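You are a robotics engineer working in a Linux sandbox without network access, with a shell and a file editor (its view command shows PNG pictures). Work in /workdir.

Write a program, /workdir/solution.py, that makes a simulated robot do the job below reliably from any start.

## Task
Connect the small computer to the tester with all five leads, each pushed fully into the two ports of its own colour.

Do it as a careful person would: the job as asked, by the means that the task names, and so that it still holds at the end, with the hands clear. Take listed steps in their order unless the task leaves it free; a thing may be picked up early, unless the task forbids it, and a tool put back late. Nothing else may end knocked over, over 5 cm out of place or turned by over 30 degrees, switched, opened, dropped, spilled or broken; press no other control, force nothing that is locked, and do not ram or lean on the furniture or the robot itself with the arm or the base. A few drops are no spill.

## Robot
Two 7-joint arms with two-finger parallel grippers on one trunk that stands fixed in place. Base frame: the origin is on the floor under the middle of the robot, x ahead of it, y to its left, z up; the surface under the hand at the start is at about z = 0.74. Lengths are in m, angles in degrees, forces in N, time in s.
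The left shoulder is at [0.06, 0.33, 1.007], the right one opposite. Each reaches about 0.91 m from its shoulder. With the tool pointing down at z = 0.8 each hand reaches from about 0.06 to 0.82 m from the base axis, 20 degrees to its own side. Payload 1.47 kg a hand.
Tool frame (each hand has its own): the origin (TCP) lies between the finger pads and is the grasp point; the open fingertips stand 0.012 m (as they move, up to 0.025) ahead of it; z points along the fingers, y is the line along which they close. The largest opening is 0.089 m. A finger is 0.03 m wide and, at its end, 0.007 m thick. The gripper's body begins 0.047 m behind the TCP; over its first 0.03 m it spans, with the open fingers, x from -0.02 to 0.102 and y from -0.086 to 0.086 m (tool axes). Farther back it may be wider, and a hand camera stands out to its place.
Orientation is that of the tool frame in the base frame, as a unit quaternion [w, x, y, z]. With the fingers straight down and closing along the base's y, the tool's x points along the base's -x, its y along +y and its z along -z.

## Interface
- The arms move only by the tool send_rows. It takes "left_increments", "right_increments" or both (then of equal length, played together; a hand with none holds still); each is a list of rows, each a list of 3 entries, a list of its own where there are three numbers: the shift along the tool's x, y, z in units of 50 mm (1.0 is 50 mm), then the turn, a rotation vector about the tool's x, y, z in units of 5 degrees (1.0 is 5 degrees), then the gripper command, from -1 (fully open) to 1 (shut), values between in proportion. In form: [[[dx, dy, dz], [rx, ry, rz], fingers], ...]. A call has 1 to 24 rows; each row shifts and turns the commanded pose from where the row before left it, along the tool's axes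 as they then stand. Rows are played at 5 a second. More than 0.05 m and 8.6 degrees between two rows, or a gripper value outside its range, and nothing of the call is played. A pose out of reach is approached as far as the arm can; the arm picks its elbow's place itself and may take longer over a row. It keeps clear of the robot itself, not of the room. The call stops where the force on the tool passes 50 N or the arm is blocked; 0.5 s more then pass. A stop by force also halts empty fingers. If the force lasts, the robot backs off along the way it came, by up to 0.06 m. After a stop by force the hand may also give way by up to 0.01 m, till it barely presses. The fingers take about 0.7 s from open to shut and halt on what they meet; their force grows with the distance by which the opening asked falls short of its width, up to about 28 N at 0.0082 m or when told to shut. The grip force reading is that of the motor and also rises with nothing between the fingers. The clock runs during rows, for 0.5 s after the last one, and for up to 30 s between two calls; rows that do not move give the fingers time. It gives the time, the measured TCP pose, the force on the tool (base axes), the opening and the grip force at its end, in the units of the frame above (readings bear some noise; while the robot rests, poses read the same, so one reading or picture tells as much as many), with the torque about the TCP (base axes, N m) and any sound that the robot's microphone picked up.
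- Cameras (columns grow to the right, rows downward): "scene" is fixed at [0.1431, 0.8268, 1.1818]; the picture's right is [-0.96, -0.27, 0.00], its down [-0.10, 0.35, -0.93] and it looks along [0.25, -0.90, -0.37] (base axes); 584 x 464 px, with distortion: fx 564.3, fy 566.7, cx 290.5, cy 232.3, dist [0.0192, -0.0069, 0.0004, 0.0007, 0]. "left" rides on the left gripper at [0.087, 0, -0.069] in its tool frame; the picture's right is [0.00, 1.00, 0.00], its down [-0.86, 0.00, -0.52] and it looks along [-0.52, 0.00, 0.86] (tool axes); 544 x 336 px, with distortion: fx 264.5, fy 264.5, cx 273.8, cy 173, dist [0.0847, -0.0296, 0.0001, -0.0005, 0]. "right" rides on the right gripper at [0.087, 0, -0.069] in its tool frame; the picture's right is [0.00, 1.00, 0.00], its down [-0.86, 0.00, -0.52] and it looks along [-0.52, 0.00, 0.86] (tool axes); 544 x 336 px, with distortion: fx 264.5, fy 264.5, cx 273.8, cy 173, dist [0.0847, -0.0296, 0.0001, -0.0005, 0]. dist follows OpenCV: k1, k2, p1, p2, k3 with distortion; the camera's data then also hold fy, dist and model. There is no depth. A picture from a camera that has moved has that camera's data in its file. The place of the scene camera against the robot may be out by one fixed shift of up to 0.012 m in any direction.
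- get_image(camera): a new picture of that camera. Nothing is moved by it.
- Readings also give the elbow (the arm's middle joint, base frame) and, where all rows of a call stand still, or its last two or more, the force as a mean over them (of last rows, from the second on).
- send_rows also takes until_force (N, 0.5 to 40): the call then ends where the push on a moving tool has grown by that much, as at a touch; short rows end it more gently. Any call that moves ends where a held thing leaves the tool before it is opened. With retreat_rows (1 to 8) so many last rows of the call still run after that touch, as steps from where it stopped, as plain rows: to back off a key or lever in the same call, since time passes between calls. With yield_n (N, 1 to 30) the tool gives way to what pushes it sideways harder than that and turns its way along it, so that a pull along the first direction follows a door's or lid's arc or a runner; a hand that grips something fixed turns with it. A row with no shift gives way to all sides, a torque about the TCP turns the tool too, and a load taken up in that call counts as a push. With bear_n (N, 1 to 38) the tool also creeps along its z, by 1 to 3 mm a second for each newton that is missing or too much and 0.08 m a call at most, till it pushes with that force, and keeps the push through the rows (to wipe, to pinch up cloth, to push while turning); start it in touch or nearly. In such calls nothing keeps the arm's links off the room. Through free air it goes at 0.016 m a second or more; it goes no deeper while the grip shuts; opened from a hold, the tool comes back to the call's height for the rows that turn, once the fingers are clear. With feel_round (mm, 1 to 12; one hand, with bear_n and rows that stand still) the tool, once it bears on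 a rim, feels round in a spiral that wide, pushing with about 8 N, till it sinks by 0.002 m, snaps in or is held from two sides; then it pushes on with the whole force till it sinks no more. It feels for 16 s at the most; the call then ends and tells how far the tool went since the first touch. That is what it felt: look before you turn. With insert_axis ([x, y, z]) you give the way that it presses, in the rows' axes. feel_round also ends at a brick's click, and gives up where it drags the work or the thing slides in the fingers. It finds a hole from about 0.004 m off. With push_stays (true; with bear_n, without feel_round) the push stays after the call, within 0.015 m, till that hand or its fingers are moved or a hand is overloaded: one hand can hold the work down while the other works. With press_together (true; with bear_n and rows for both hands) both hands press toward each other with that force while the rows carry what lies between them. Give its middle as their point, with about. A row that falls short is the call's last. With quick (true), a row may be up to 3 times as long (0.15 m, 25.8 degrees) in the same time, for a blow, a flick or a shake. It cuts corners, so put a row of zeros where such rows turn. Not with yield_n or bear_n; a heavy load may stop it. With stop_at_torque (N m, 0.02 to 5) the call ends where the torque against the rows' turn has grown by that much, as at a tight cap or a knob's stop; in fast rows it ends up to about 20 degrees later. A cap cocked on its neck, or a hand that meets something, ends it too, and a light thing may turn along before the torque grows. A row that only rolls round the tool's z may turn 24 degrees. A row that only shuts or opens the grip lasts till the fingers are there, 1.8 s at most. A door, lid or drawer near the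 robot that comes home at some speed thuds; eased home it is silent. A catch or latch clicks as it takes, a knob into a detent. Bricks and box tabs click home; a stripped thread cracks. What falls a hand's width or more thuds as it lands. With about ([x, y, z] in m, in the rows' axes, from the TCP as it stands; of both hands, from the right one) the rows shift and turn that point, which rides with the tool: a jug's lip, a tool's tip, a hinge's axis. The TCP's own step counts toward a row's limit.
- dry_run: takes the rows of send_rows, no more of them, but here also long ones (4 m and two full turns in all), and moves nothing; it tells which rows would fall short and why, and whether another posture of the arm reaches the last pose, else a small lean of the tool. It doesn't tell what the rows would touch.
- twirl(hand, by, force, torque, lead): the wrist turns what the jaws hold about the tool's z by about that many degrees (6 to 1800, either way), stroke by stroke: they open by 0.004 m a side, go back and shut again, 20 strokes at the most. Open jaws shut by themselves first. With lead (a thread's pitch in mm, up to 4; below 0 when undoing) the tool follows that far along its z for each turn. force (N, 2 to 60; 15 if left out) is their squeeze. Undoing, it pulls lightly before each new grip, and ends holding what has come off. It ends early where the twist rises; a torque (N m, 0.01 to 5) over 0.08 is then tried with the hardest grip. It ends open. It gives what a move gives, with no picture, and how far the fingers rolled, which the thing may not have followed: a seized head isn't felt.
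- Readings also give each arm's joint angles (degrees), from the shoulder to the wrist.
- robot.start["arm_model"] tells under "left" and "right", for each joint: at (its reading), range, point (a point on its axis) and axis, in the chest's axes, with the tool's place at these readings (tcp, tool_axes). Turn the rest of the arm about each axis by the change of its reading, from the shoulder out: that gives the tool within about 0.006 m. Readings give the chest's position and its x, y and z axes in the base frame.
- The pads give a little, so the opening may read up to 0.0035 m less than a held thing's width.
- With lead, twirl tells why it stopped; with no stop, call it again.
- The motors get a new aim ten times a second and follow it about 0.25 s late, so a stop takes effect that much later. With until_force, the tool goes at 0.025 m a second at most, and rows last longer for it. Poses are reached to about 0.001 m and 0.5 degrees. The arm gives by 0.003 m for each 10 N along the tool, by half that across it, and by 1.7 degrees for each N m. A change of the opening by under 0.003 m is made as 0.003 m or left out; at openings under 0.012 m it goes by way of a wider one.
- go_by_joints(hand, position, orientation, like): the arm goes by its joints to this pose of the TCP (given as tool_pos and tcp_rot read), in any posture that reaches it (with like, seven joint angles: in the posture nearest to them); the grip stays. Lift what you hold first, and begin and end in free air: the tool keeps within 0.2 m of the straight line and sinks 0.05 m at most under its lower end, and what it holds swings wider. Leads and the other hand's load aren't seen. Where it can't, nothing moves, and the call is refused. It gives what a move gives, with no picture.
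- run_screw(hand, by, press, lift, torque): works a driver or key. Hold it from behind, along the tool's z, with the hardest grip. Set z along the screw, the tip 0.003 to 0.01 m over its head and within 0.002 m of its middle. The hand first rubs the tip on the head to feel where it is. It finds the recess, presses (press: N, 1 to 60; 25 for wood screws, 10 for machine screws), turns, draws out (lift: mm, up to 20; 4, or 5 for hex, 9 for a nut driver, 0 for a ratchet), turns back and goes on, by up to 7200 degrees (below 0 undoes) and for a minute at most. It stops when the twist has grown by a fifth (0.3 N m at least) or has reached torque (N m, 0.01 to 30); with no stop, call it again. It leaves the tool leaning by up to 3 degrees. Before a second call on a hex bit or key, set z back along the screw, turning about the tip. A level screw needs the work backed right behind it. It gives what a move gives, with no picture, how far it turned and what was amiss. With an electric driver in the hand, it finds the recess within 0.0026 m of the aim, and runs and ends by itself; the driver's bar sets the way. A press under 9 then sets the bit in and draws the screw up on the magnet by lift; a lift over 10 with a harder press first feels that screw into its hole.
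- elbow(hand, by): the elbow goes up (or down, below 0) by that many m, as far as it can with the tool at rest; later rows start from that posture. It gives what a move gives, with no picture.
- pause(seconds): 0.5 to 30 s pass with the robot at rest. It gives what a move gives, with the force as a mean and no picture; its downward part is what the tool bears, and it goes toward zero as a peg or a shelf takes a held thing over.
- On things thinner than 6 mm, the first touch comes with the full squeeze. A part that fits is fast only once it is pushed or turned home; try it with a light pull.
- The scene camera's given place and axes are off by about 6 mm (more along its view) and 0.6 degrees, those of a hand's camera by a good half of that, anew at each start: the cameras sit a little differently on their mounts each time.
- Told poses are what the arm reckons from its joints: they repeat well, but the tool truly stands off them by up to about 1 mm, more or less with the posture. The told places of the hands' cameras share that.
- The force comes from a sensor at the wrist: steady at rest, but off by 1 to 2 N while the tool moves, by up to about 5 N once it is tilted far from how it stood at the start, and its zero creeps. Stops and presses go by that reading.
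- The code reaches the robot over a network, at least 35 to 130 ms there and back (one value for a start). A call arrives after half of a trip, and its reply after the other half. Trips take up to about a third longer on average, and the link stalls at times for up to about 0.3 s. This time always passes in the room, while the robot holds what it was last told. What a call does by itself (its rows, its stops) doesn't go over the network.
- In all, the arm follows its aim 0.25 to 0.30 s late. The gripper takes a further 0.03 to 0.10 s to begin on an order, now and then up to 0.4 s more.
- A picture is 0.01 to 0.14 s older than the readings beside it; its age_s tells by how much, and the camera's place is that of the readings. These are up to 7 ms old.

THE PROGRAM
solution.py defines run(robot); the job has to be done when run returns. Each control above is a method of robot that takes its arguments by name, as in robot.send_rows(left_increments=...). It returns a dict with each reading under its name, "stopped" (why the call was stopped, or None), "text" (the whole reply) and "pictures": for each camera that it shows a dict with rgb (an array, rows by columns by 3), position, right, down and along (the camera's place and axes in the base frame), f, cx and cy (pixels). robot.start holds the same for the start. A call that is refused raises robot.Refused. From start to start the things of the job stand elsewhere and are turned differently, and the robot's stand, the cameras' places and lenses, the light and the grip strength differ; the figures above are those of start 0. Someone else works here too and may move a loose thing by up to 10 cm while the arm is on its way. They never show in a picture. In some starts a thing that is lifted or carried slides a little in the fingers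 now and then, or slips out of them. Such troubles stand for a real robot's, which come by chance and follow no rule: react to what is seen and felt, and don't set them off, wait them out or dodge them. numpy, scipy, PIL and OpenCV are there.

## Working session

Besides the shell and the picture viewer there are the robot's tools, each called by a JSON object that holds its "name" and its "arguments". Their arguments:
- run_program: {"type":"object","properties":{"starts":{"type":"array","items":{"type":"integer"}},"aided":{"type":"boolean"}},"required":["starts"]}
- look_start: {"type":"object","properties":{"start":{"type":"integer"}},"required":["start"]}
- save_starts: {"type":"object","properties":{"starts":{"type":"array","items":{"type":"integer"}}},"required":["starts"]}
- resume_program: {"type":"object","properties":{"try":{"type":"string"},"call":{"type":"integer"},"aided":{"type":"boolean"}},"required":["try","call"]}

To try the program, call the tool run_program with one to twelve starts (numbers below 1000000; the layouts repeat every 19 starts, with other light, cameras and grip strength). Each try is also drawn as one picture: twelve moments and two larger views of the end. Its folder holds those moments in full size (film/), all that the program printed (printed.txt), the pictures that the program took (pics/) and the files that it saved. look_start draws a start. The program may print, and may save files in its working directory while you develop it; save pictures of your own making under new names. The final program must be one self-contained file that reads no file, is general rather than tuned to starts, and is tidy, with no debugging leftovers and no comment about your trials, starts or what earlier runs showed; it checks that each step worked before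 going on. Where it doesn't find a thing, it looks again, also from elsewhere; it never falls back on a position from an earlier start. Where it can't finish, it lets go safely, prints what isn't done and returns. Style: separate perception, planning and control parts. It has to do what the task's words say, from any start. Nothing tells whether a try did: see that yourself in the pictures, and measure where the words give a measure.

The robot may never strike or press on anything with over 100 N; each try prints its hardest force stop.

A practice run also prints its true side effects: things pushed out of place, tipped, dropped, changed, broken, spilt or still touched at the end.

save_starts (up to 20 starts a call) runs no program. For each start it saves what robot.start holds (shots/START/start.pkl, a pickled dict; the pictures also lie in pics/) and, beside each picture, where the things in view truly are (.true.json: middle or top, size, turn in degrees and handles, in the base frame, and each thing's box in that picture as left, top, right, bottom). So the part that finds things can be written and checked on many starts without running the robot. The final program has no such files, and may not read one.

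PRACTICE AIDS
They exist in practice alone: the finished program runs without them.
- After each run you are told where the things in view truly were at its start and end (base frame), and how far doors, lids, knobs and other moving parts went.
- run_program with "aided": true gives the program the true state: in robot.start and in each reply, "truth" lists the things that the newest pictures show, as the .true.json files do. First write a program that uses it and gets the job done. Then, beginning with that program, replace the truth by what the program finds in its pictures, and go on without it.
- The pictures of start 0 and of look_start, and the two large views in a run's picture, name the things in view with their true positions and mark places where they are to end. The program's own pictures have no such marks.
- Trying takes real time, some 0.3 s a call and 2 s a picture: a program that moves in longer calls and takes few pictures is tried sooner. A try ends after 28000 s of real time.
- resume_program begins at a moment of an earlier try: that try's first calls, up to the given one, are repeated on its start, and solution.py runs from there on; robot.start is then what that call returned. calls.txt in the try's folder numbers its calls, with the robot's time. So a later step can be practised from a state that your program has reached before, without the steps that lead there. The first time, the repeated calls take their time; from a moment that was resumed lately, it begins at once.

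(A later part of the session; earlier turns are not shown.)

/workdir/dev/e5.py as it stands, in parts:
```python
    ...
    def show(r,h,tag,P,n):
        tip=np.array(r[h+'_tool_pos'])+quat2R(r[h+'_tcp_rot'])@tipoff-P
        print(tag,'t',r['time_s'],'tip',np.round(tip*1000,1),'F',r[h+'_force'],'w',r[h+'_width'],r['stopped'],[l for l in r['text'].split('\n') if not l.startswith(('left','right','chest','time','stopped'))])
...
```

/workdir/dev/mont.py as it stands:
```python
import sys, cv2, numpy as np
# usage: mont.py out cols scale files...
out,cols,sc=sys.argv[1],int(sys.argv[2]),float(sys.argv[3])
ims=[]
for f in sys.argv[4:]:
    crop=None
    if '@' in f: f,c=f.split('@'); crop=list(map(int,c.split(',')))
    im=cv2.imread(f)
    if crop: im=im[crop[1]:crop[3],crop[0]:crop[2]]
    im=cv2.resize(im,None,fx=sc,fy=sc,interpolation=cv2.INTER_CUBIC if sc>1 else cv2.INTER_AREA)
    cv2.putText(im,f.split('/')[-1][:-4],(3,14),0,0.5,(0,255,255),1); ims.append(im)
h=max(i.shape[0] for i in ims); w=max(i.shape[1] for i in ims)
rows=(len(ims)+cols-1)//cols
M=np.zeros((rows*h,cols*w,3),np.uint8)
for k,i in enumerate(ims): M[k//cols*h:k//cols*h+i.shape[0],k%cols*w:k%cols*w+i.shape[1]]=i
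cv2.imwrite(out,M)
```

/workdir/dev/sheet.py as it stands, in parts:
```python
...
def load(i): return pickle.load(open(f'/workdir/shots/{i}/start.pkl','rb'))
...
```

{"name": "run_program", "arguments": {"starts": [11], "aided": true}}

```text
start 11: the program ran to its end; ended at 351 s after 153 calls; force stops 0; side effects: none; picture: runs/006_start11/film.png
truly, at the start (base frame, m): white keyboard lead middle [0.269, -0.126, 0.742]; white keyboard plug middle [0.241, 0.131, 0.745], turned 14.0 degrees; blue video lead middle [0.321, -0.126, 0.742]; blue video plug middle [0.328, 0.12, 0.745], turned 1.0 degrees; blue video plug middle [0.317, -0.374, 0.745], turned 178.0 degrees; red power lead middle [0.328, 0.041, 0.744]; red power plug middle [0.25, 0.284, 0.746], turned 13.0 degrees; red power plug middle [0.365, -0.21, 0.746], turned 178.0 degrees; yellow network lead middle [0.403, -0.008, 0.743]; yellow network plug middle [0.402, 0.242, 0.747], turned 0.0 degrees; yellow network plug middle [0.405, -0.257, 0.747], turned -180.0 degrees; green sound lead middle [0.445, -0.01, 0.742]; green sound plug middle [0.447, 0.252, 0.745], turned 0.0 degrees; green sound plug middle [0.445, -0.272, 0.745], turned 180.0 degrees; tester middle [0.573, -0.219, 0.8], turned -88.0 degrees; small computer middle [0.566, 0.07, 0.779], turned -88.0 degrees
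truly, at the end (base frame, m): white keyboard lead middle [0.305, -0.142, 0.75]; white keyboard plug middle [0.471, -0.017, 0.78], turned -88.0 degrees; white keyboard plug middle [0.274, -0.379, 0.745], turned -180.0 degrees; blue video lead middle [0.333, -0.104, 0.75]; blue video plug middle [0.328, 0.114, 0.745], turned 0.0 degrees; blue video plug middle [0.473, -0.178, 0.78], turned -88.0 degrees; red power lead middle [0.324, 0.037, 0.751]; red power plug middle [0.25, 0.284, 0.746], turned 16.0 degrees; red power plug middle [0.472, -0.135, 0.78], turned -89.0 degrees; yellow network lead middle [0.403, -0.008, 0.743]; yellow network plug middle [0.402, 0.242, 0.747], turned 0.0 degrees; yellow network plug middle [0.405, -0.257, 0.747], turned -180.0 degrees; green sound lead middle [0.412, -0.04, 0.745]; green sound plug middle [0.444, 0.02, 0.745], turned -128.0 degrees; green sound plug middle [0.444, -0.266, 0.745], turned 176.0 degrees; tester middle [0.573, -0.219, 0.8], turned -88.0 degrees
n, or is held from two sides; the commanded pose is now the measured one ['the right tool went since the first touch: [0.0103, 0.0005, 0.0047]', 'heard: snap']
[([0.473, -0.178, 0.78], -88.0, 90)]
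right width 0.0281 0.1 t 263.2
[([0.473, -0.178, 0.78], -88.0, 90)]
left width 0.0241 0.1 t 271.3
left width 0.0158 28.1 t 275.9
[([0.432, -0.021, 0.78], -87.0, 91)]
--white (0, 0, 0, 0) t 285.4 tip [-2.8 -0.   0.5] F [-0.4, -0.1, 0.1] w 0.0158 None []
  pushed t 289.0 tip [12.5 -2.4 -0.8] F [-23.6, 1.9, 5.8] w 0.0158 None ['heard: snap']
  pulled t 292.0 tip [-2.4 -0.2  0.3] F [-0.4, -0.1, 0.0] w 0.0158 None ['heard: pop']
--white (1.2, 0, 0, 0) t 294.2 tip [-3.2  0.1 -0.4] F [-0.7, -0.2, -0.2] w 0.0158 None []
  pushed t 297.8 tip [14.6 -3.1 -1.2] F [-21.4, 1.1, 4.3] w 0.0158 None ['heard: snap']
  pulled t 300.8 tip [-1.7  0.4  0.1] F [-0.7, -0.3, 0.0] w 0.0158 None ['heard: pop']
--white (0, 2, 0, 0) t 303.0 tip [-2.7 -0.   2. ] F [-0.7, -0.2, -0.3] w 0.0158 None []
  pushed t 306.6 tip [20.2 -4.6 -1.1] F [-19.8, -3.4, 1.4] w 0.0158 None ['heard: snap']
  pulled t 309.6 tip [ 9.3  2.2 -0.9] F [7.2, -1.9, -6.3] w 0.0158 None []
--white (0, 2, 0, 4) t 312.0 tip [-3.6 -0.5  1.6] F [-0.5, -0.4, 0.0] w 0.0158 None []
  pushed t 318.4 tip [12.9  1.2 -1.4] F [0.0, -1.2, -1.1] w 0.0158 stopped in row 4 (left hand): it sank and bears again, or is held from two sides; the commanded pose is now the measured one ['the left tool went since the first touch: [0.0154, 0.0019, 0.0018]', 'heard: snap']
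  pulled t 321.2 tip [-17.4  -0.1  -1.7] F [-0.6, 0.1, -0.2] w 0.0158 None ['heard: pop']
--white (2.5, -1.5, 0, 4) t 323.6 tip [-3.7  1.9 -1. ] F [-0.8, -0.4, -0.1] w 0.0158 None []
  pushed t 333.3 tip [14.1  0.4 -2.2] F [-2.0, 0.7, 0.0] w 0.0158 stopped in row 4 (left hand): it sank and bears again, or is held from two sides; the commanded pose is now the measured one ['the left tool went since the first touch: [0.0127, -0.0009, 0.0034]']
  pulled t 336.1 tip [-15.7  -0.6  -1.4] F [-0.4, -0.2, -0.4] w 0.0158 None []
--white (0, 0, 7, 4) t 338.8 tip [-2.6  0.8 -0.6] F [-0.8, -0.3, -0.3] w 0.0158 None []
  pushed t 345.9 tip [10.5  3.2 -2. ] F [-2.2, 0.2, 0.2] w 0.0158 stopped in row 4 (left hand): it sank and bears again, or is held from two sides; the commanded pose is now the measured one ['the left tool went since the first touch: [0.014, 0.0033, 0.0045]', 'heard: snap']
[([0.471, -0.017, 0.78], -88.0, 91)]
left width 0.0241 0.0 t 346.9
[([0.471, -0.017, 0.78], -88.0, 90)]
```

```bash
cd /workdir; head -66 runs/006_start11/printed.txt | sed 's/stopped in row . (.* hand)://; s/; the commanded pose is now the measured one//; s/tool went since the first touch//' | cut -c1-200; P=runs/006_start11/pics; python3 dev/mont.py dev/out/m.png 4 1.5 $(ls $P/*.png | grep -v 000_ | grep -v scene | sed 's/$/@150,136,400,336/')
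```

```text
left width 0.0185 0.0 t 4.8
left width 0.0106 27.9 t 9.3
[([0.428, 0.022, 0.78], -87.0, 89)]
--green (0, 0, 0, 0) t 18.4 tip [-3.1 -0.3 -0.1] F [0.0, 0.0, -0.4] w 0.0106 None []
  pushed t 22.0 tip [13.   0.4 -2.1] F [-24.9, 4.3, 9.3] w 0.0106 None ['heard: snap']
  pulled t 24.8 tip [-2.3 -0.3 -0.7] F [0.1, 0.1, -0.3] w 0.0106 None ['heard: pop']
--green (1.2, 0, 0, 0) t 26.9 tip [-3.   0.8  0.2] F [0.1, 0.2, -0.4] w 0.0106 None []
  pushed t 30.5 tip [ 9.6  0.3 -2.3] F [-25.0, 3.9, 7.5] w 0.0106 None []
  pulled t 33.5 tip [-5.   1.2 -0.9] F [0.1, -0.3, -0.6] w 0.0106 None []
--green (0, 2, 0, 0) t 35.7 tip [-2.7 -0.2  2.7] F [-0.2, -0.1, -0.2] w 0.0106 None []
  pushed t 37.0 tip [ 8.8 -1.6  4.5] F [0.1, -0.4, -0.1] w 0.0  the held thing left the tool []
  pulled t 39.8 tip [-20.4  -2.3   3.7] F [0.1, -0.1, -0.1] w 0.0 None []
--green (0, 2, 0, 4) t 42.2 tip [-2.6 -0.   2.8] F [-0.2, -0.2, -0.2] w 0.0 None []
  pushed t 53.6 tip [20.5  0.4 13.6] F [-10.9, 0.8, 3.9] w 0.0 None ['the left : [0.0011, -0.0024, 0.0107]']
  pulled t 56.4 tip [-4.6  0.7 13.4] F [-0.2, -0.3, -0.2] w 0.0 None []
--green (2.5, -1.5, 0, 4) t 58.8 tip [-2.7  2.7 -2.6] F [0.1, -0.3, -0.2] w 0.0 None []
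  pushed t 77.4 tip [20.2  8.9 -4. ] F [-7.7, -4.1, -0.1] w 0.0 None ['the left : [0.0, 0.0051, -0.0007]']
  pulled t 80.4 tip [-4.7 11.7 -1.6] F [-0.1, -0.1, 0.1] w 0.0 None []
--green (0, 0, 7, 4) t 82.8 tip [-2.6  0.5 -0.1] F [-0.1, -0.2, -0.1] w 0.0 None []
  pushed t 101.5 tip [20.6  2.   0.2] F [-9.0, -2.3, -0.7] w 0.0 None ['the left : [0.0, 0.0015, 0.0008]']
[]
left width 0.0188 0.1 t 103.0
[]
right width 0.0195 0.0 t 111.5
right width 0.0116 27.9 t 116.1
[([0.431, -0.138, 0.779], -89.0, 90)]
--red (0, 0, 0, 0) t 125.4 tip [-3.1 -0.1 -0.2] F [-0.3, 0.3, 0.0] w 0.0116 None []
  pushed t 129.0 tip [10.5 -0.2 -1.1] F [-25.3, -4.2, 13.2] w 0.0116 None ['heard: snap']
  pulled t 131.8 tip [-8.4 -0.3 -2. ] F [0.0, 0.3, 0.1] w 0.0116 None ['heard: pop']
--red (1.2, 0, 0, 0) t 134.0 tip [-3.8  1.   0.1] F [-0.2, 0.3, -0.1] w 0.0116 None []
  pushed t 137.6 tip [10.8  0.1 -1.3] F [-25.6, -5.8, 12.2] w 0.0116 None ['heard: snap']
  pulled t 140.4 tip [-8.1  0.9  0.4] F [0.1, 0.4, 0.0] w 0.0116 None ['heard: pop']
--red (0, 2, 0, 0) t 142.6 tip [-3.1  0.5  2.2] F [-0.2, 0.4, 0.0] w 0.0116 None []
  pushed t 146.2 tip [11.   0.2 -1. ] F [-25.4, -3.0, 9.1] w 0.0116 None ['heard: snap']
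  pulled t 149.1 tip [-7.   0.3  1.1] F [0.0, 0.4, -0.1] w 0.0116 None ['heard: pop']
--red (0, 2, 0, 4) t 151.2 tip [-3.7 -0.7  2.2] F [0.0, 0.4, 0.1] w 0.0116 None []
  pushed t 155.2 tip [11.5  0.4 -1.2] F [-1.7, 0.2, 0.6] w 0.0116  it sank and bears again, or is held from two sides ['the right : [0.0092, 0.0005, 0.0014]', 'heard: snap']
  pulled t 158.0 tip [-18.1  -0.6  -2.3] F [-0.1, 0.3, 0.1] w 0.0116 None ['heard: pop']
--red (2.5, -1.5, 0, 4) t 160.4 tip [-3.5  2.6 -1.4] F [-0.2, 0.5, 0.2] w 0.0116 None []
  pushed t 164.2 tip [11.9  0.2 -2. ] F [-1.3, 0.6, 0.3] w 0.0116  it sank and bears again, or is held from two sides ['the right : [0.0105, -0.0006, 0.0023]', 'heard: snap']
  pulled t 167.0 tip [-18.1  -0.3  -2.4] F [0.1, 0.3, 0.0] w 0.0116 None ['heard: pop']
--red (0, 0, 7, 4) t 169.4 tip [-2.9  0.6 -0.5] F [-0.2, 0.3, 0.0] w 0.0116 None []
  pushed t 181.3 tip [12.1  0.2 -1.8] F [-1.6, 0.1, 0.9] w 0.0116  it sank and bears again, or is held from two sides ['the right : [0.011, 0.0009, 0.0054]', 'heard: snap']
[([0.471, -0.135, 0.78], -88.0, 91)]
right width 0.0208 0.1 t 182.4
[([0.471, -0.135, 0.78], -88.0, 91)]
right width 0.0277 0.0 t 190.4
right width 0.0201 27.6 t 194.8
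[([0.433, -0.181, 0.78], -89.0, 93)]
--blue (0, 0, 0, 0) t 204.2 tip [-3.1 -0.3  0.1] F [-0.1, 0.1, 0.1] w 0.0201 None []
  pushed t 207.8 tip [ 9.2  0.2 -0.9] F [-25.2, -1.5, 12.8] w 0.0201 None ['heard: snap']
  pulled t 210.6 tip [-9.5 -0.3 -1.1] F [0.0, 0.3, 0.1] w 0.0201 None ['heard: pop']
--blue (1.2, 0, 0, 0) t 212.8 tip [-2.8  1.3  0.1] F [-0.1, 0.2, 0.1] w 0.0201 None []
  pushed t 216.4 tip [ 9.3  0.8 -1.1] F [-27.0, -3.3, 14.1] w 0.0201 None ['heard: snap']
  pulled t 219.2 tip [-8.8  0.8 -1. ] F [0.1, 0.2, 0.2] w 0.0201 None ['heard: pop']
--blue (0, 2, 0, 0) t 221.4 tip [-3.1 -0.3  2.1] F [0.0, 0.0, 0.0] w 0.0201 None []
  pushed t 225.0 tip [ 9.3  0.5 -0.6] F [-25.0, -1.2, 9.3] w 0.0201 None ['heard: snap']
  pulled t 227.8 tip [-8.  -0.2  0.4] F [0.0, 0.2, 0.0] w 0.0201 None ['heard: pop']
--blue (0, 2, 0, 4) t 230.0 tip [-3.4 -0.2  1.9] F [-0.1, 0.1, 0.0] w 0.0201 None []
  pushed t 235.4 tip [ 9.5  0.2 -0.6] F [-2.9, 0.2, 2.9] w 0.0201  it sank and bears again, or is held from two sides ['the right : [0.0083, 0.0005, 0.0021]', 'heard: snap']
  pulled t 238.2 tip [-19.8  -0.6  -0.1] F [0.0, 0.2, 0.0] w 0.0201 None ['heard: pop']
--blue (2.5, -1.5, 0, 4) t 240.6 tip [-2.7  2.5 -1.8] F [0.1, 0.2, 0.1] w 0.0201 None []
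  pushed t 247.1 tip [11.5  0.5 -0.1] F [-1.5, 0.5, 0.2] w 0.0201  it sank and bears again, or is held from two sides ['the right : [0.0127, -0.002, 0.0045]', 'heard: snap']
  pulled t 249.9 tip [-17.8  -0.2  -0.9] F [0.1, 0.2, -0.1] w 0.0201 None ['heard: pop']
--blue (0, 0, 7, 4) t 252.3 tip [-3.1  0.6 -0.4] F [-0.1, 0.2, 0.3] w 0.0201 None []
  pushed t 262.2 tip [12.   0.4 -0.2] F [-1.9, 0.0, -0.8] w 0.0201  it sank and bears again, or is held from two sides ['the right : [0.0103, 0.0005, 0.0047]', 'heard: snap']
```

View /workdir/dev/out/m.png

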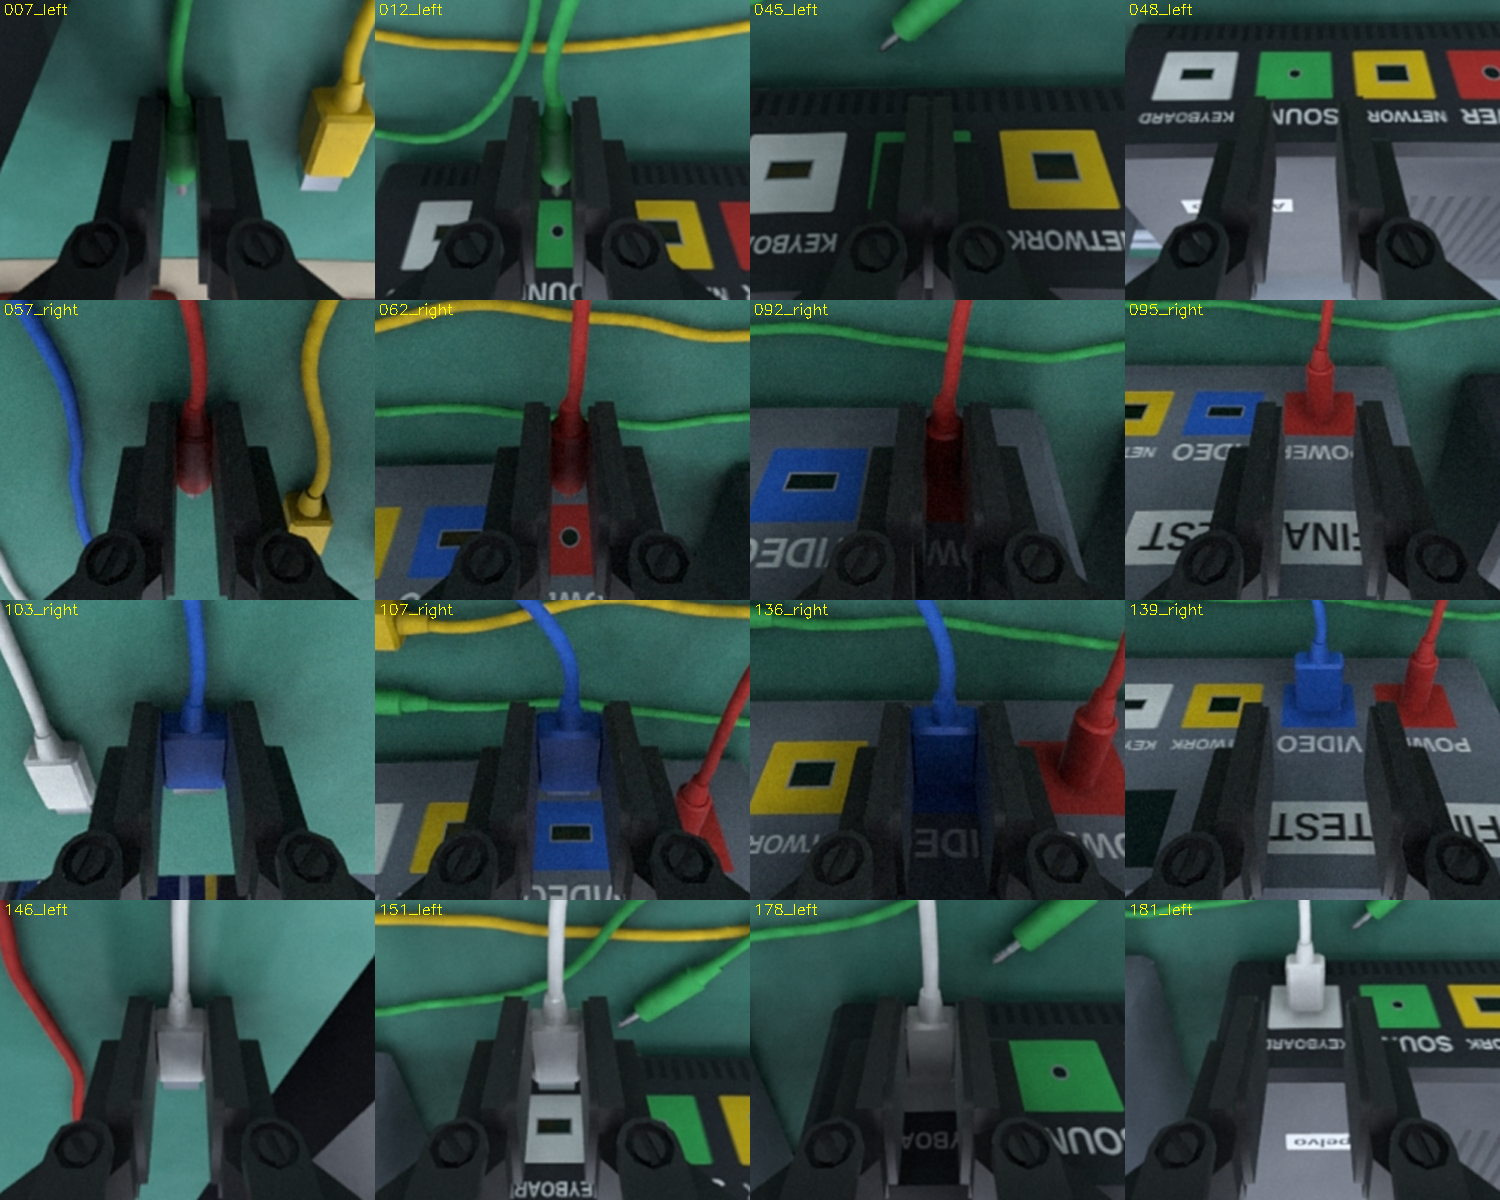

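```bash
cd /workdir; cat > dev/c1.py <<'E'
import pickle, glob, numpy as np, cv2
def mat_colour(rgb):
    px=cv2.blur(rgb,(3,3))[::3,::3].reshape(-1,3).astype(np.float32)+4
    l=np.log(px); a=l[:,0]-l[:,1]; b=l[:,2]-l[:,1]
    ok=(a<-0.3)&(a>-1.2)&(b>-0.45)&(b<0.15)&(px[:,1]>45)
    return np.median(px[ok],axis=0),ok.mean()
H=np.zeros((2,700,700))
def add(k,rgb):
    m,f=mat_colour(rgb)
    l=np.log(cv2.blur(rgb,(2,2)).astype(np.float32)+4)-np.log(m)
    a=(l[...,0]-l[...,1]).ravel(); b=(l[...,2]-l[...,1]).ravel(); ok=(rgb.max(-1)>55).ravel()
    H[k]+=np.histogram2d(b[ok],a[ok],700,[[-2.2,1.8],[-1.2,2.8]])[0]
    return m,f
for i in range(19):
    s=pickle.load(open(f'../shots/{i}/start.pkl','rb'))
    print(i,[add(0,s['pictures'][h]['rgb'])[0].tolist() for h in ('left','right')],end='; ')
for f in glob.glob('../runs/*/shots.pkl'):
    for r in pickle.load(open(f,'rb')):
        if r['cam']!='scene': add(1,r['pictures'][r['cam']]['rgb'])
im=np.hstack([cv2.applyColorMap(np.clip(np.log1p(h)*36,0,255).astype(np.uint8),cv2.COLORMAP_INFERNO) for h in H])
for k in range(2):
  for v in np.arange(-2,2.6,.5):
    x=int((v+1.2)*175); y=int((v+2.2)*175)
    if 0<=x<700: cv2.line(im,(k*700+x,0),(k*700+x,700),(90,90,90)); cv2.putText(im,str(v),(k*700+x,12),0,.4,(255,255,255))
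    cv2.line(im,(k*700,y),(k*700+700,y),(90,90,90)); cv2.putText(im,str(v),(k*700,y),0,.4,(255,255,255))
cv2.imwrite('out/m.png',im)
E
cd dev; python3 c1.py
```

```text
0 [[62.0, 109.0, 98.0], [77.0, 126.0, 108.0]]; 1 [[59.0, 102.0, 86.0], [62.0, 102.0, 87.0]]; 2 [[67.0, 117.0, 97.0], [81.0, 140.0, 119.0]]; 3 [[65.0, 111.0, 95.0], [65.0, 114.0, 96.0]]; 4 [[71.0, 128.0, 120.0], [73.0, 133.0, 126.0]]; 5 [[68.0, 114.0, 100.0], [65.0, 106.0, 95.0]]; 6 [[76.0, 131.0, 117.0], [88.0, 148.0, 131.0]]; 7 [[78.0, 130.0, 109.0], [95.0, 157.0, 135.0]]; 8 [[55.0, 93.0, 82.0], [67.0, 115.0, 103.0]]; 9 [[61.0, 107.0, 93.0], [76.0, 131.0, 114.0]]; 10 [[72.0, 125.0, 108.0], [88.0, 149.0, 129.0]]; 11 [[67.0, 120.0, 112.0], [76.0, 137.0, 128.0]]; 12 [[69.0, 119.0, 102.0], [65.0, 105.0, 87.0]]; 13 [[65.0, 108.0, 92.0], [75.0, 124.0, 105.0]]; 14 [[80.0, 137.0, 124.0], [79.0, 137.0, 126.0]]; 15 [[68.0, 126.0, 119.0], [76.0, 133.0, 122.0]]; 16 [[74.0, 122.0, 103.0], [88.0, 142.0, 120.0]]; 17 [[74.0, 123.0, 104.0], [84.0, 141.0, 121.0]]; 18 [[60.0, 107.0, 94.0], [59.0, 106.0, 94.0]]; 
```

View /workdir/dev/out/m.png

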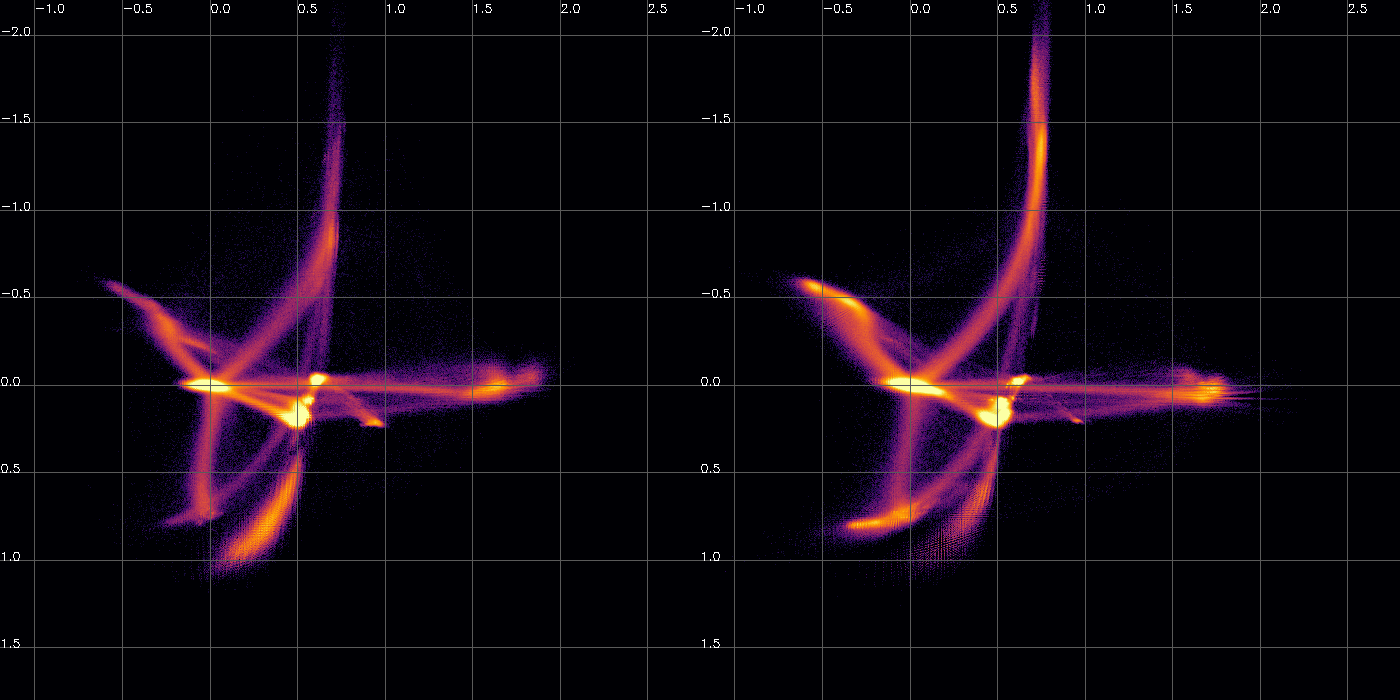

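```bash
mkdir -p /workdir/src; cd /workdir/src; cat > a_head.py <<'E'
"""Connect the small computer to the tester with five coloured leads.

Each hand serves the device on its own side. Over and over it looks down at the
mat, picks the loose plug that is best placed, measures the plug in its fingers
and the port on the panel, and presses the plug home. A plug that cannot be
taken squarely is first moved to a clear spot. At the end every port is checked.

The file has four parts: facts and geometry, perception, planning, control.
"""
from dataclasses import dataclass, field, replace

import cv2
import numpy as np
from scipy.optimize import least_squares, linear_sum_assignment
from scipy.spatial.transform import Rotation

# ==============================================================================
# Facts and geometry (metres and radians)
# ==============================================================================

MM = 1e-3
DEG = np.pi / 180
UP = np.array([0.0, 0.0, 1.0])
SIDE = {"left": 1, "right": -1}

TABLE_Z = 0.74
PORT_HEIGHT = 40 * MM
PORT_PITCH = 43 * MM
PATCH_WIDTH, PATCH_HEIGHT = 32.6 * MM, 26.8 * MM
CASE_WIDTH, CASE_DEPTH = 0.25, 0.18
TESTER_HEIGHT, COMPUTER_HEIGHT = 0.122, 0.080

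BODY_LENGTH = 28 * MM
BOOT_LENGTH = 9 * MM
CORD_LENGTH = 0.44

MAX_OPENING = 0.0888
FINGER_REACH = 25.2 * MM
FINGER_HALF_WIDTH = 15 * MM
FINGER_THICKNESS = 7 * MM


@dataclass(frozen=True)
class PlugKind:
    """The sizes of a plug: its coloured body, its metal tip and its cord."""

    width: float
    height: float
    tip_length: float
    tip_width: float
    tip_height: float
    cord: float
    is_round: bool


KINDS = {
    "red": PlugKind(11.6 * MM, 11.6 * MM, 10 * MM, 5.5 * MM, 5.5 * MM, 4.5 * MM, True),
    "yellow": PlugKind(14.5 * MM, 13 * MM, 13 * MM, 11.7 * MM, 8 * MM, 5 * MM, False),
    "green": PlugKind(10.6 * MM, 10.6 * MM, 14 * MM, 3.5 * MM, 3.5 * MM, 3.5 * MM, True),
    "blue": PlugKind(20 * MM, 10 * MM, 9 * MM, 14 * MM, 4.5 * MM, 4.5 * MM, False),
    "white": PlugKind(15.8 * MM, 9 * MM, 9 * MM, 12 * MM, 4.5 * MM, 4 * MM, False),
}
COLOURS = tuple(KINDS)


@dataclass(frozen=True, eq=False)
class Pose:
    """A frame: its origin, and its axes as the columns of a matrix."""

    p: np.ndarray
    R: np.ndarray

    def __matmul__(self, other):
        return Pose(self.p + self.R @ other.p, self.R @ other.R)

    def inverse(self):
        return Pose(-self.R.T @ self.p, self.R.T)

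    def apply(self, points):
        return np.asarray(points) @ self.R.T + self.p

    def shifted(self, offset):
        """The same frame, moved by an offset given in the base frame."""
        return Pose(self.p + offset, self.R)

    def advanced(self, x=0.0, y=0.0, z=0.0):
        """The same frame, moved along its own axes."""
        return Pose(self.apply([x, y, z]), self.R)

    @property
    def heading(self):
        """The yaw of the frame, taken from its y axis."""
        return np.arctan2(-self.R[0, 1], self.R[1, 1])


def turn(yaw=0.0, pitch=0.0, roll=0.0):
    """Axes with x pointing along yaw and raised by pitch, rolled about x."""
    cy, sy, cp, sp = np.cos(yaw), np.sin(yaw), np.cos(pitch), np.sin(pitch)
    cr, sr = np.cos(roll), np.sin(roll)
    return (np.array([[cy, -sy, 0], [sy, cy, 0], [0, 0, 1]])
            @ np.array([[cp, 0, -sp], [0, 1, 0], [sp, 0, cp]])
            @ np.array([[1, 0, 0], [0, cr, -sr], [0, sr, cr]]))


def tool_axes(yaw=0.0, tilt=0.0, lean=0.0):
    """Fingers down with the camera behind them, tilted forward and leant sideways."""
    return turn(yaw, 0.0, lean) @ turn(0.0, tilt) @ np.diag([-1.0, 1.0, -1.0])


def wrap(angle, middle=0.0):
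    return (angle - middle + np.pi) % (2 * np.pi) - np.pi + middle


def ramp(value, zero, one):
    return np.clip((value - zero) / (one - zero), 0.0, 1.0)


def grid(*axes):
    """All combinations of the given coordinates, one per row."""
    return np.stack(np.meshgrid(*axes, indexing="ij"), -1).reshape(-1, len(axes))


@dataclass
class Panel:
    """A device's port panel. Its frame sits on the middle port, x pointing in."""

    place: np.ndarray  # x, y, z, yaw
    colours: tuple  # from the robot's right to its left
    height: float
    seated: set = field(default_factory=set)

    @property
    def pose(self):
        return Pose(self.place[:3], turn(self.place[3]))

    @property
    def table_z(self):
        return self.place[2] - PORT_HEIGHT

    def port(self, colour):
        return self.pose.advanced(y=(self.colours.index(colour) - 2) * PORT_PITCH)

    def case(self):
        """The low and high corners of the device in the panel's frame."""
        return (np.array([0.0, -CASE_WIDTH / 2, -PORT_HEIGHT]),
                np.array([CASE_DEPTH, CASE_WIDTH / 2, self.height - PORT_HEIGHT]))


@dataclass
class Plug:
    """A plug. Its frame sits in the middle of the body's front, x toward the tip."""

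    colour: str
    pose: Pose
    score: float = 1.0

    @property
    def kind(self):
        return KINDS[self.colour]

    @property
    def middle(self):
        return self.pose.apply([-BODY_LENGTH / 2, 0.0, 0.0])


E
cat > b_view.py <<'E'
# ==============================================================================
# Perception
# ==============================================================================

def sample(image, pixels):
    """Bilinear samples of an image at pixel positions; zero outside of it."""
    flat = np.asarray(pixels, np.float32).reshape(-1, 2)
    padded = np.zeros((-(-len(flat) // 1024) * 1024, 2), np.float32)
    padded[:len(flat)] = flat
    values = cv2.remap(image, padded.reshape(-1, 1024, 2), None, cv2.INTER_LINEAR)
    values = values.reshape((-1,) + image.shape[2:])[:len(flat)]
    return values.reshape(np.shape(pixels)[:-1] + image.shape[2:])


class View:
    """A hand camera's picture, with its geometry and its colours classified.

    mount is the camera's offset from its told place: a shift and a rotation
    vector, both in the camera's axes.
    """

    def __init__(self, picture, mount):
        self.rgb = cv2.GaussianBlur(np.asarray(picture["rgb"], np.float32), (0, 0), 0.6)
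        self.shape = self.rgb.shape[:2]
        self.focal = np.array([picture["f"], picture.get("fy", picture["f"])])
        self.centre = np.array([picture["cx"], picture["cy"]])
        self.distortion = np.asarray(picture.get("dist", np.zeros(5)), float)
        u, _, v = np.linalg.svd(np.array([picture[k] for k in ("right", "down", "along")]).T)
        self.told = Pose(np.asarray(picture["position"], float), u @ v)
        self.camera = self.mounted(mount)
        self._classify()

    def mounted(self, mount):
        return self.told @ Pose(mount[:3], Rotation.from_rotvec(mount[3:]).as_matrix())

    def _classify(self):
        """Colours are judged against the mat's, which cancels cast and exposure."""
        logs = np.log(self.rgb + 4)
        few = logs[::3, ::3].reshape(-1, 3)
        redness, blueness = few[:, 0] - few[:, 1], few[:, 2] - few[:, 1]
        is_mat = (redness < -0.3) & (abs(blueness + 0.12) < 0.22) & (few[:, 1] > 3.8)
        mat = np.median(few[is_mat], axis=0) if is_mat.sum() > 200 else np.log([70, 120, 106])
        logs = logs - mat.astype(np.float32)
        a, b = logs[..., 0] - logs[..., 1], logs[..., 2] - logs[..., 1]
        self.light = np.exp(logs[..., 1])
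        lit = ramp(self.rgb.max(axis=-1), 14, 30)
        self.grey = ramp(np.hypot(a - 0.52, b - 0.13), 0.32, 0.2)
        self.mat = ramp(np.hypot(0.5 * (a - 0.03), b), 0.19, 0.11) * lit
        self.colour = {
            "red": ramp(a, 0.68, 1.1) * ramp(abs(b - 0.05), 0.45, 0.3) * lit,
            "yellow": ramp(b, -0.25, -0.7) * ramp(a, 0.15, 0.4) * lit,
            "green": ramp(b, -0.1, -0.3) * ramp(a, 0.2, 0.03) * lit,
            "blue": ramp(b, 0.27, 0.55) * ramp(a, 0.36, 0.2) * lit,
            "white": self.grey * ramp(self.light, 1.05, 1.4),
        }

    def project(self, points, camera=None):
        camera = camera or self.camera
        local = (np.asarray(points) - camera.p) @ camera.R
        xy = np.clip(local[..., :2] / np.maximum(local[..., 2:], 1e-3), -1.4, 1.4)
        x, y = xy[..., 0], xy[..., 1]
        k1, k2, p1, p2, k3 = self.distortion
        r2 = x * x + y * y
        scale = 1 + r2 * (k1 + r2 * (k2 + r2 * k3))
        bent = np.stack([x * scale + 2 * p1 * x * y + p2 * (r2 + 2 * x * x),
                         y * scale + p1 * (r2 + 2 * y * y) + 2 * p2 * x * y], -1)
        return bent * self.focal + self.centre

    def on_plane(self, pixels, z):
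        """The points at height z that the pixels show."""
        bent = (np.asarray(pixels, float).reshape(-1, 1, 2) - self.centre) / self.focal
        xy = cv2.undistortPoints(bent, np.eye(3), self.distortion).reshape(-1, 2)
        rays = np.c_[xy, np.ones(len(xy))] @ self.camera.R.T
        return self.camera.p + rays * (z - self.camera.p[2]) / np.minimum(rays[:, 2:], -1e-3)

    def contains(self, pixels, margin=1.0):
        limit = np.array(self.shape[::-1]) - 1 - margin
        return ((pixels >= margin) & (pixels <= limit)).all(axis=-1)

    def pixels_per_metre(self, point):
        return self.focal[0] / ((point - self.camera.p) @ self.camera.R[:, 2])


def find_edges(view, inside, pixels, normals, reach):
    """Along each normal, find where the map `inside` ends.

    Returns the offsets in pixels, set on the steepest change of colour, and
    whether an edge was found.
    """
    step = 0.25
    offsets = np.arange(-reach - 2, reach + 2 + step, step)
    lines = pixels[:, None] + offsets[None, :, None] * normals[:, None]
    rgb, member = sample(view.rgb, lines), sample(inside, lines)
    slope = np.linalg.norm(rgb[:, 10:-6] - rgb[:, 6:-10], axis=-1)
    drop = np.clip(member[:, :-16] - member[:, 16:], 0.0, 0.6)
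    rows = np.arange(len(pixels))
    best = np.clip((slope * drop).argmax(axis=1), 1, slope.shape[1] - 2)
    near = np.exp(-0.5 * ((np.arange(slope.shape[1]) - best[:, None]) * step / 1.2) ** 2)
    weight = near * slope ** 3 + 1e-9
    found = (weight * offsets[8:-8]).sum(axis=1) / weight.sum(axis=1)
    good = (drop[rows, best] > 0.35) & (slope[rows, best] > 3.5) & (abs(found) < reach - 0.3)
    return found, good & view.contains(pixels + found[:, None] * normals, 3)


E
cat > c_panel.py <<'E'
# ---- Panels ------------------------------------------------------------------

def patch_maps(view):
    """The colour maps for port patches: a white one is told by its surroundings."""
    surround = cv2.erode(cv2.blur(view.light, (3, 3)), np.ones((15, 15), np.uint8))
    white = view.grey * ramp(view.light / (surround + 0.05), 1.15, 1.45) * ramp(view.light, 0.6, 0.8)
    return {**view.colour, "white": white.astype(np.float32)}


def find_panels(view):
    """Search a picture for rows of five patches, one of each colour, best first."""
    cell, per_pitch = PORT_PITCH / 16, 16
    maps = patch_maps(view)
    stack = np.dstack([maps[colour] for colour in COLOURS])
    xs, ys = np.arange(0.3, 0.9, cell), np.arange(-0.65, 0.65, cell)
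    level = grid(xs, ys, [TABLE_Z + PORT_HEIGHT]).reshape(len(xs), len(ys), 3)
    low, high, below, above = (sample(stack, view.project(level + UP * dz * MM))
                               for dz in (-9.5, 9.5, -18, 18))
    on_patch = (low + high) / 2 - 0.5 * (below + above * [1, 1, 1, 1, 0]).astype(np.float32)
    on_patch -= sample(view.mat, view.project(level))[..., None]
    middle = (len(ys) / 2, len(xs) / 2)
    hits = []
    for yaw in np.arange(-30, 31, 2.5):
        to_level = cv2.getRotationMatrix2D(middle, -yaw, 1.0)
        turned = np.dstack([cv2.warpAffine(on_patch[..., k], to_level, on_patch.shape[1::-1],
                                           flags=cv2.INTER_LINEAR | cv2.WARP_INVERSE_MAP)
                            for k in range(len(COLOURS))])
        gaps = np.maximum(np.roll(turned, per_pitch // 2, 1), np.roll(turned, -per_pitch // 2, 1))
        patch = cv2.blur(turned, (11, 1)) - 0.5 * np.maximum(gaps, 0)
        best = patch.max(axis=-1)
        total = sum(np.roll(best, -slot * per_pitch, 1) for slot in range(-2, 3))
        peaks = (total > 2.0) & (total == cv2.dilate(total, np.ones((9, 9), np.uint8)))
        for row, column in np.argwhere(peaks):
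            table = patch[row, (column + per_pitch * np.arange(-2, 3)) % len(ys)]
            slots, picks = linear_sum_assignment(-table)
            shares = table[slots, picks]
            if shares.min() > 0.12 and shares.mean() > 0.45:
                y, x = to_level @ [column, row, 1.0] * cell + [ys[0], xs[0]]
                hits.append((shares.sum(), np.array([x, y, level[0, 0, 2], yaw * DEG]), picks))
    panels = []
    for _, place, picks in sorted(hits, key=lambda hit: -hit[0]):
        if all(np.linalg.norm(place[:2] - other.place[:2]) > 0.2 for other in panels):
            panel = Panel(place, tuple(COLOURS[k] for k in picks), TESTER_HEIGHT)
            panels.append(replace(panel, height=case_height(view, panel)))
    return panels


def case_height(view, panel):
    """The computer's case is black and low, the tester's grey and tall."""
    gaps = grid([0.0], (np.arange(4) - 1.5) * PORT_PITCH, np.linspace(-0.01, 0.01, 5))
    strip = grid([0.0], np.linspace(-0.1, 0.1, 20), [-0.021])
    light = np.median(sample(view.light, view.project(panel.pose.apply(np.r_[gaps, strip]))))
    return COMPUTER_HEIGHT if light < 0.42 else TESTER_HEIGHT


def patch_outline():
    """Points round the five patches, with their outward directions and slots."""
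    rows = [(slot, ny + t * abs(nz), nz + t * abs(ny), ny, nz)
            for slot in range(5) for ny, nz in ((1, 0), (-1, 0), (0, 1), (0, -1))
            for t in np.linspace(-0.8, 0.8, 7)]
    slot, y, z, ny, nz = np.array(rows).T
    points = np.c_[0 * y, (slot - 2) * PORT_PITCH + y * PATCH_WIDTH / 2, z * PATCH_HEIGHT / 2]
    return points, np.c_[0 * y, ny, nz], slot.astype(int)


def measure_patch_edges(view, maps, panel, camera, reach):
    """Patch edges found near their expected places: model points, pixels, normals."""
    points, outward, slots = patch_outline()
    pixels = view.project(panel.pose.apply(points), camera)
    along = view.project(panel.pose.apply(points + MM * outward[:, [0, 2, 1]]), camera) - pixels
    across = view.project(panel.pose.apply(points + MM * outward), camera) - pixels
    normals = along[:, ::-1] * [1, -1] / (np.linalg.norm(along, axis=1, keepdims=True) + 1e-9)
    normals *= np.sign((normals * across).sum(axis=1, keepdims=True))
    offsets, good = np.zeros(len(points)), np.zeros(len(points), bool)
    for slot, colour in enumerate(panel.colours):
        own = slots == slot
        offsets[own], good[own] = find_edges(view, maps[colour], pixels[own], normals[own], reach)
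    return points[good], (pixels + offsets[:, None] * normals)[good], normals[good]


def fit_panel(views, panel, mount, calibrate=False):
    """Refine a panel's place on its patches' edges; with calibrate, the mount too.

    Returns the place, the mount and the number of edge points that agree.
    """
    maps = [patch_maps(view) for view in views]
    start = np.r_[panel.place, mount, 0.0]
    free = np.arange(11) if calibrate else np.array([0, 1, 3, 10])
    expected = np.r_[panel.place[:2], TABLE_Z + PORT_HEIGHT, panel.place[3], np.zeros(7)]
    spread = np.r_[0.1, 0.1, 4 * MM, 1.0, [12 * MM] * 3, [1.5 * DEG] * 3, 1.0]

    def complete(values):
        full = start.copy()
        full[free] = values
        return full

    def misfit(values, edges):
        full = complete(values)
        pose = Pose(full[:3], turn(full[3]))
        return np.concatenate([
            ((view.project(pose.apply(points), view.mounted(full[4:10])) - pixels) * normals).sum(1)
            + full[10] for view, (points, pixels, normals) in zip(views, edges)])

    values = start[free]
    for reach in (10, 7, 4, 2.5, 2.5):
        full = complete(values)
        trial = replace(panel, place=full[:4])
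        edges = [measure_patch_edges(view, view_maps, trial, view.mounted(full[4:10]), reach)
                 for view, view_maps in zip(views, maps)]
        values = least_squares(
            lambda v: np.r_[misfit(v, edges), ((complete(v) - expected) / spread)[free]],
            values, loss="cauchy", f_scale=reach / 6, x_scale=spread[free], max_nfev=12).x
    full = complete(values)
    return full[:4], full[4:10], int((abs(misfit(values, edges)) < 0.6).sum())


E
cat > ../dev/lib.py <<'E'
import glob, pickle, json, time, sys
src=''.join(open(f).read() for f in sorted(glob.glob('/workdir/src/*.py')))
open('/tmp/sol_all.py','w').write(src)
sys.path.insert(0,'/tmp')
from sol_all import *
np.set_printoptions(precision=2,suppress=True,linewidth=170)
def start(i): return pickle.load(open(f'/workdir/shots/{i}/start.pkl','rb'))
def truth(i):
    th={}
    for f in glob.glob(f'/workdir/shots/{i}/pics/*.true.json'):
        for t in json.load(open(f))['things']: th[(t['name'],tuple(t['centre']))]=t
    return list(th.values())
def tile(ims,cols,path='/workdir/dev/out/m.png'):
    h=max(i.shape[0] for i in ims); w=max(i.shape[1] for i in ims); rows=(len(ims)+cols-1)//cols
    M=np.zeros((rows*h,cols*w,3),np.uint8)
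    for k,i in enumerate(ims): M[k//cols*h:k//cols*h+i.shape[0],k%cols*w:k%cols*w+i.shape[1]]=i
    cv2.imwrite(path,M[...,::-1])
E
cat > ../dev/t1.py <<'E'
from lib import *
for i in range(19):
    s=start(i); out=[]
    for h in ('left','right'):
        t=time.time(); v=View(s['pictures'][h],np.zeros(6)); ps=find_panels(v); t=time.time()-t
        for p in ps:
            pl,_,n=fit_panel([v],p,np.zeros(6))
            c=pl[:2]+0.09*np.array([np.cos(pl[3]),np.sin(pl[3])])
            out.append(f"{h[0]}:{''.join(c[0] for c in p.colours)} h{p.height} {c[0]:.3f},{c[1]:.3f},{pl[3]/DEG:.0f}({p.place[3]/DEG:.0f}) n{n}")
    print(i,'%.1f'%t,' | '.join(out),[(t['centre'][:2],t['yaw']+90) for t in truth(i) if t['name'][:2] in('te','sm')])
E
cd ../dev; python3 t1.py
```

```text
0 0.3 l:wgyrb h0.08 0.636,0.123,-3(2) n122 | r:gwybr h0.122 0.613,-0.156,-6(5) n114 [([0.618, -0.155], -6.0)]
1 0.3 l:gwybr h0.122 0.573,-0.225,-4(2) n105 | l:wgyrb h0.08 0.558,0.074,-2(2) n79 | r:gwybr h0.122 0.577,-0.214,-4(2) n107 | r:wgyrb h0.122 0.563,0.073,-2(2) n92 [([0.574, -0.21], -3.0)]
2 0.3 l:gwybr h0.122 0.570,-0.206,-2(2) n99 | l:wgyrb h0.08 0.557,0.085,0(0) n120 | r:gwybr h0.122 0.570,-0.205,-2(2) n101 [([0.575, -0.203], -2.0)]
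3 0.3 l:wgyrb h0.08 0.580,0.069,-2(2) n96 | r:gwybr h0.122 0.587,-0.223,-1(0) n116 [([0.591, -0.224], -1.0)]
4 0.3 l:gwybr h0.122 0.657,-0.190,-1(2) n94 | l:wgyrb h0.08 0.669,0.105,4(-2) n84 | r:gwybr h0.122 0.668,-0.199,-2(2) n78 [([0.658, -0.2], -2.0)]
5 0.3 l:wgyrb h0.08 0.618,0.098,8(-7) n112 [([0.621, -0.22], -1.0)]
6 0.3 l:gwybr h0.122 0.582,-0.220,1(0) n101 | l:wgyrb h0.08 0.583,0.064,-4(5) n119 | r:gwybr h0.122 0.581,-0.219,1(0) n104 | r:wgyrb h0.122 0.584,0.065,-5(5) n109 [([0.579, -0.217], 1.0)]
7 0.3 l:wgyrb h0.08 0.629,0.064,-4(5) n120 | r:gwybr h0.122 0.639,-0.215,-1(0) n94 | r:wgyrb h0.08 0.634,0.071,-4(2) n117 [([0.634, 0.065], -4.0)]
8 0.3 l:wgyrb h0.08 0.581,0.085,1(0) n119 | r:gwybr h0.122 0.560,-0.220,-2(2) n109 [([0.583, 0.083], 1.0)]
9 0.3 l:wgyrb h0.08 0.640,0.024,0(0) n118 | r:gwybr h0.122 0.633,-0.258,2(-2) n98 | r:wgyrb h0.08 0.636,0.018,-0(0) n94 [([0.64, 0.025], 0.0)]
10 0.3 l:gwybr h0.122 0.622,-0.137,0(0) n67 | l:wgyrb h0.08 0.640,0.127,-0(0) n82 | r:gwybr h0.122 0.626,-0.148,-1(0) n117 [([0.64, 0.125], 0.0)]
11 0.3 l:wgyrb h0.08 0.564,0.068,2(-2) n118 | r:gwybr h0.122 0.570,-0.216,2(-2) n106 [([0.573, -0.219], 2.0), ([0.566, 0.07], 2.0)]
12 0.3 l:wgyrb h0.08 0.665,-0.039,3(-2) n116 | r:gwybr h0.122 0.670,-0.331,-5(5) n115 | r:wgyrb h0.08 0.669,-0.035,4(-5) n118 [([0.668, -0.331], -5.0)]
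13 0.3 l:wgyrb h0.08 0.637,0.122,-1(0) n86 | r:gwybr h0.122 0.617,-0.165,-4(2) n118 | r:wgyrb h0.08 0.638,0.123,-1(0) n122 [([0.637, 0.123], 0.0)]
14 0.3 l:wgyrb h0.08 0.561,0.006,3(-2) n120 | r:gwybr h0.122 0.577,-0.267,-0(0) n109 | r:wgyrb h0.08 0.567,0.002,3(-2) n109 [([0.578, -0.268], 0.0)]
15 0.3 r:gwybr h0.122 0.763,-0.227,-2(2) n123 [([0.767, -0.227], -2.0)]
16 0.3 l:wgyrb h0.08 0.574,0.065,-3(2) n98 | r:gwybr h0.122 0.575,-0.216,1(0) n115 [([0.577, -0.216], 1.0)]
17 0.3 l:wgyrb h0.08 0.671,0.004,2(-2) n117 | r:gwybr h0.122 0.672,-0.268,-3(2) n105 [([0.669, -0.271], -3.0), ([0.678, 0.003], 2.0)]
18 0.3 l:gwybr h0.122 0.626,-0.262,-2(2) n110 | l:wgyrb h0.08 0.621,0.025,3(-2) n121 | r:gwybr h0.122 0.627,-0.262,-2(2) n97 [([0.626, -0.263], -2.0)]
```

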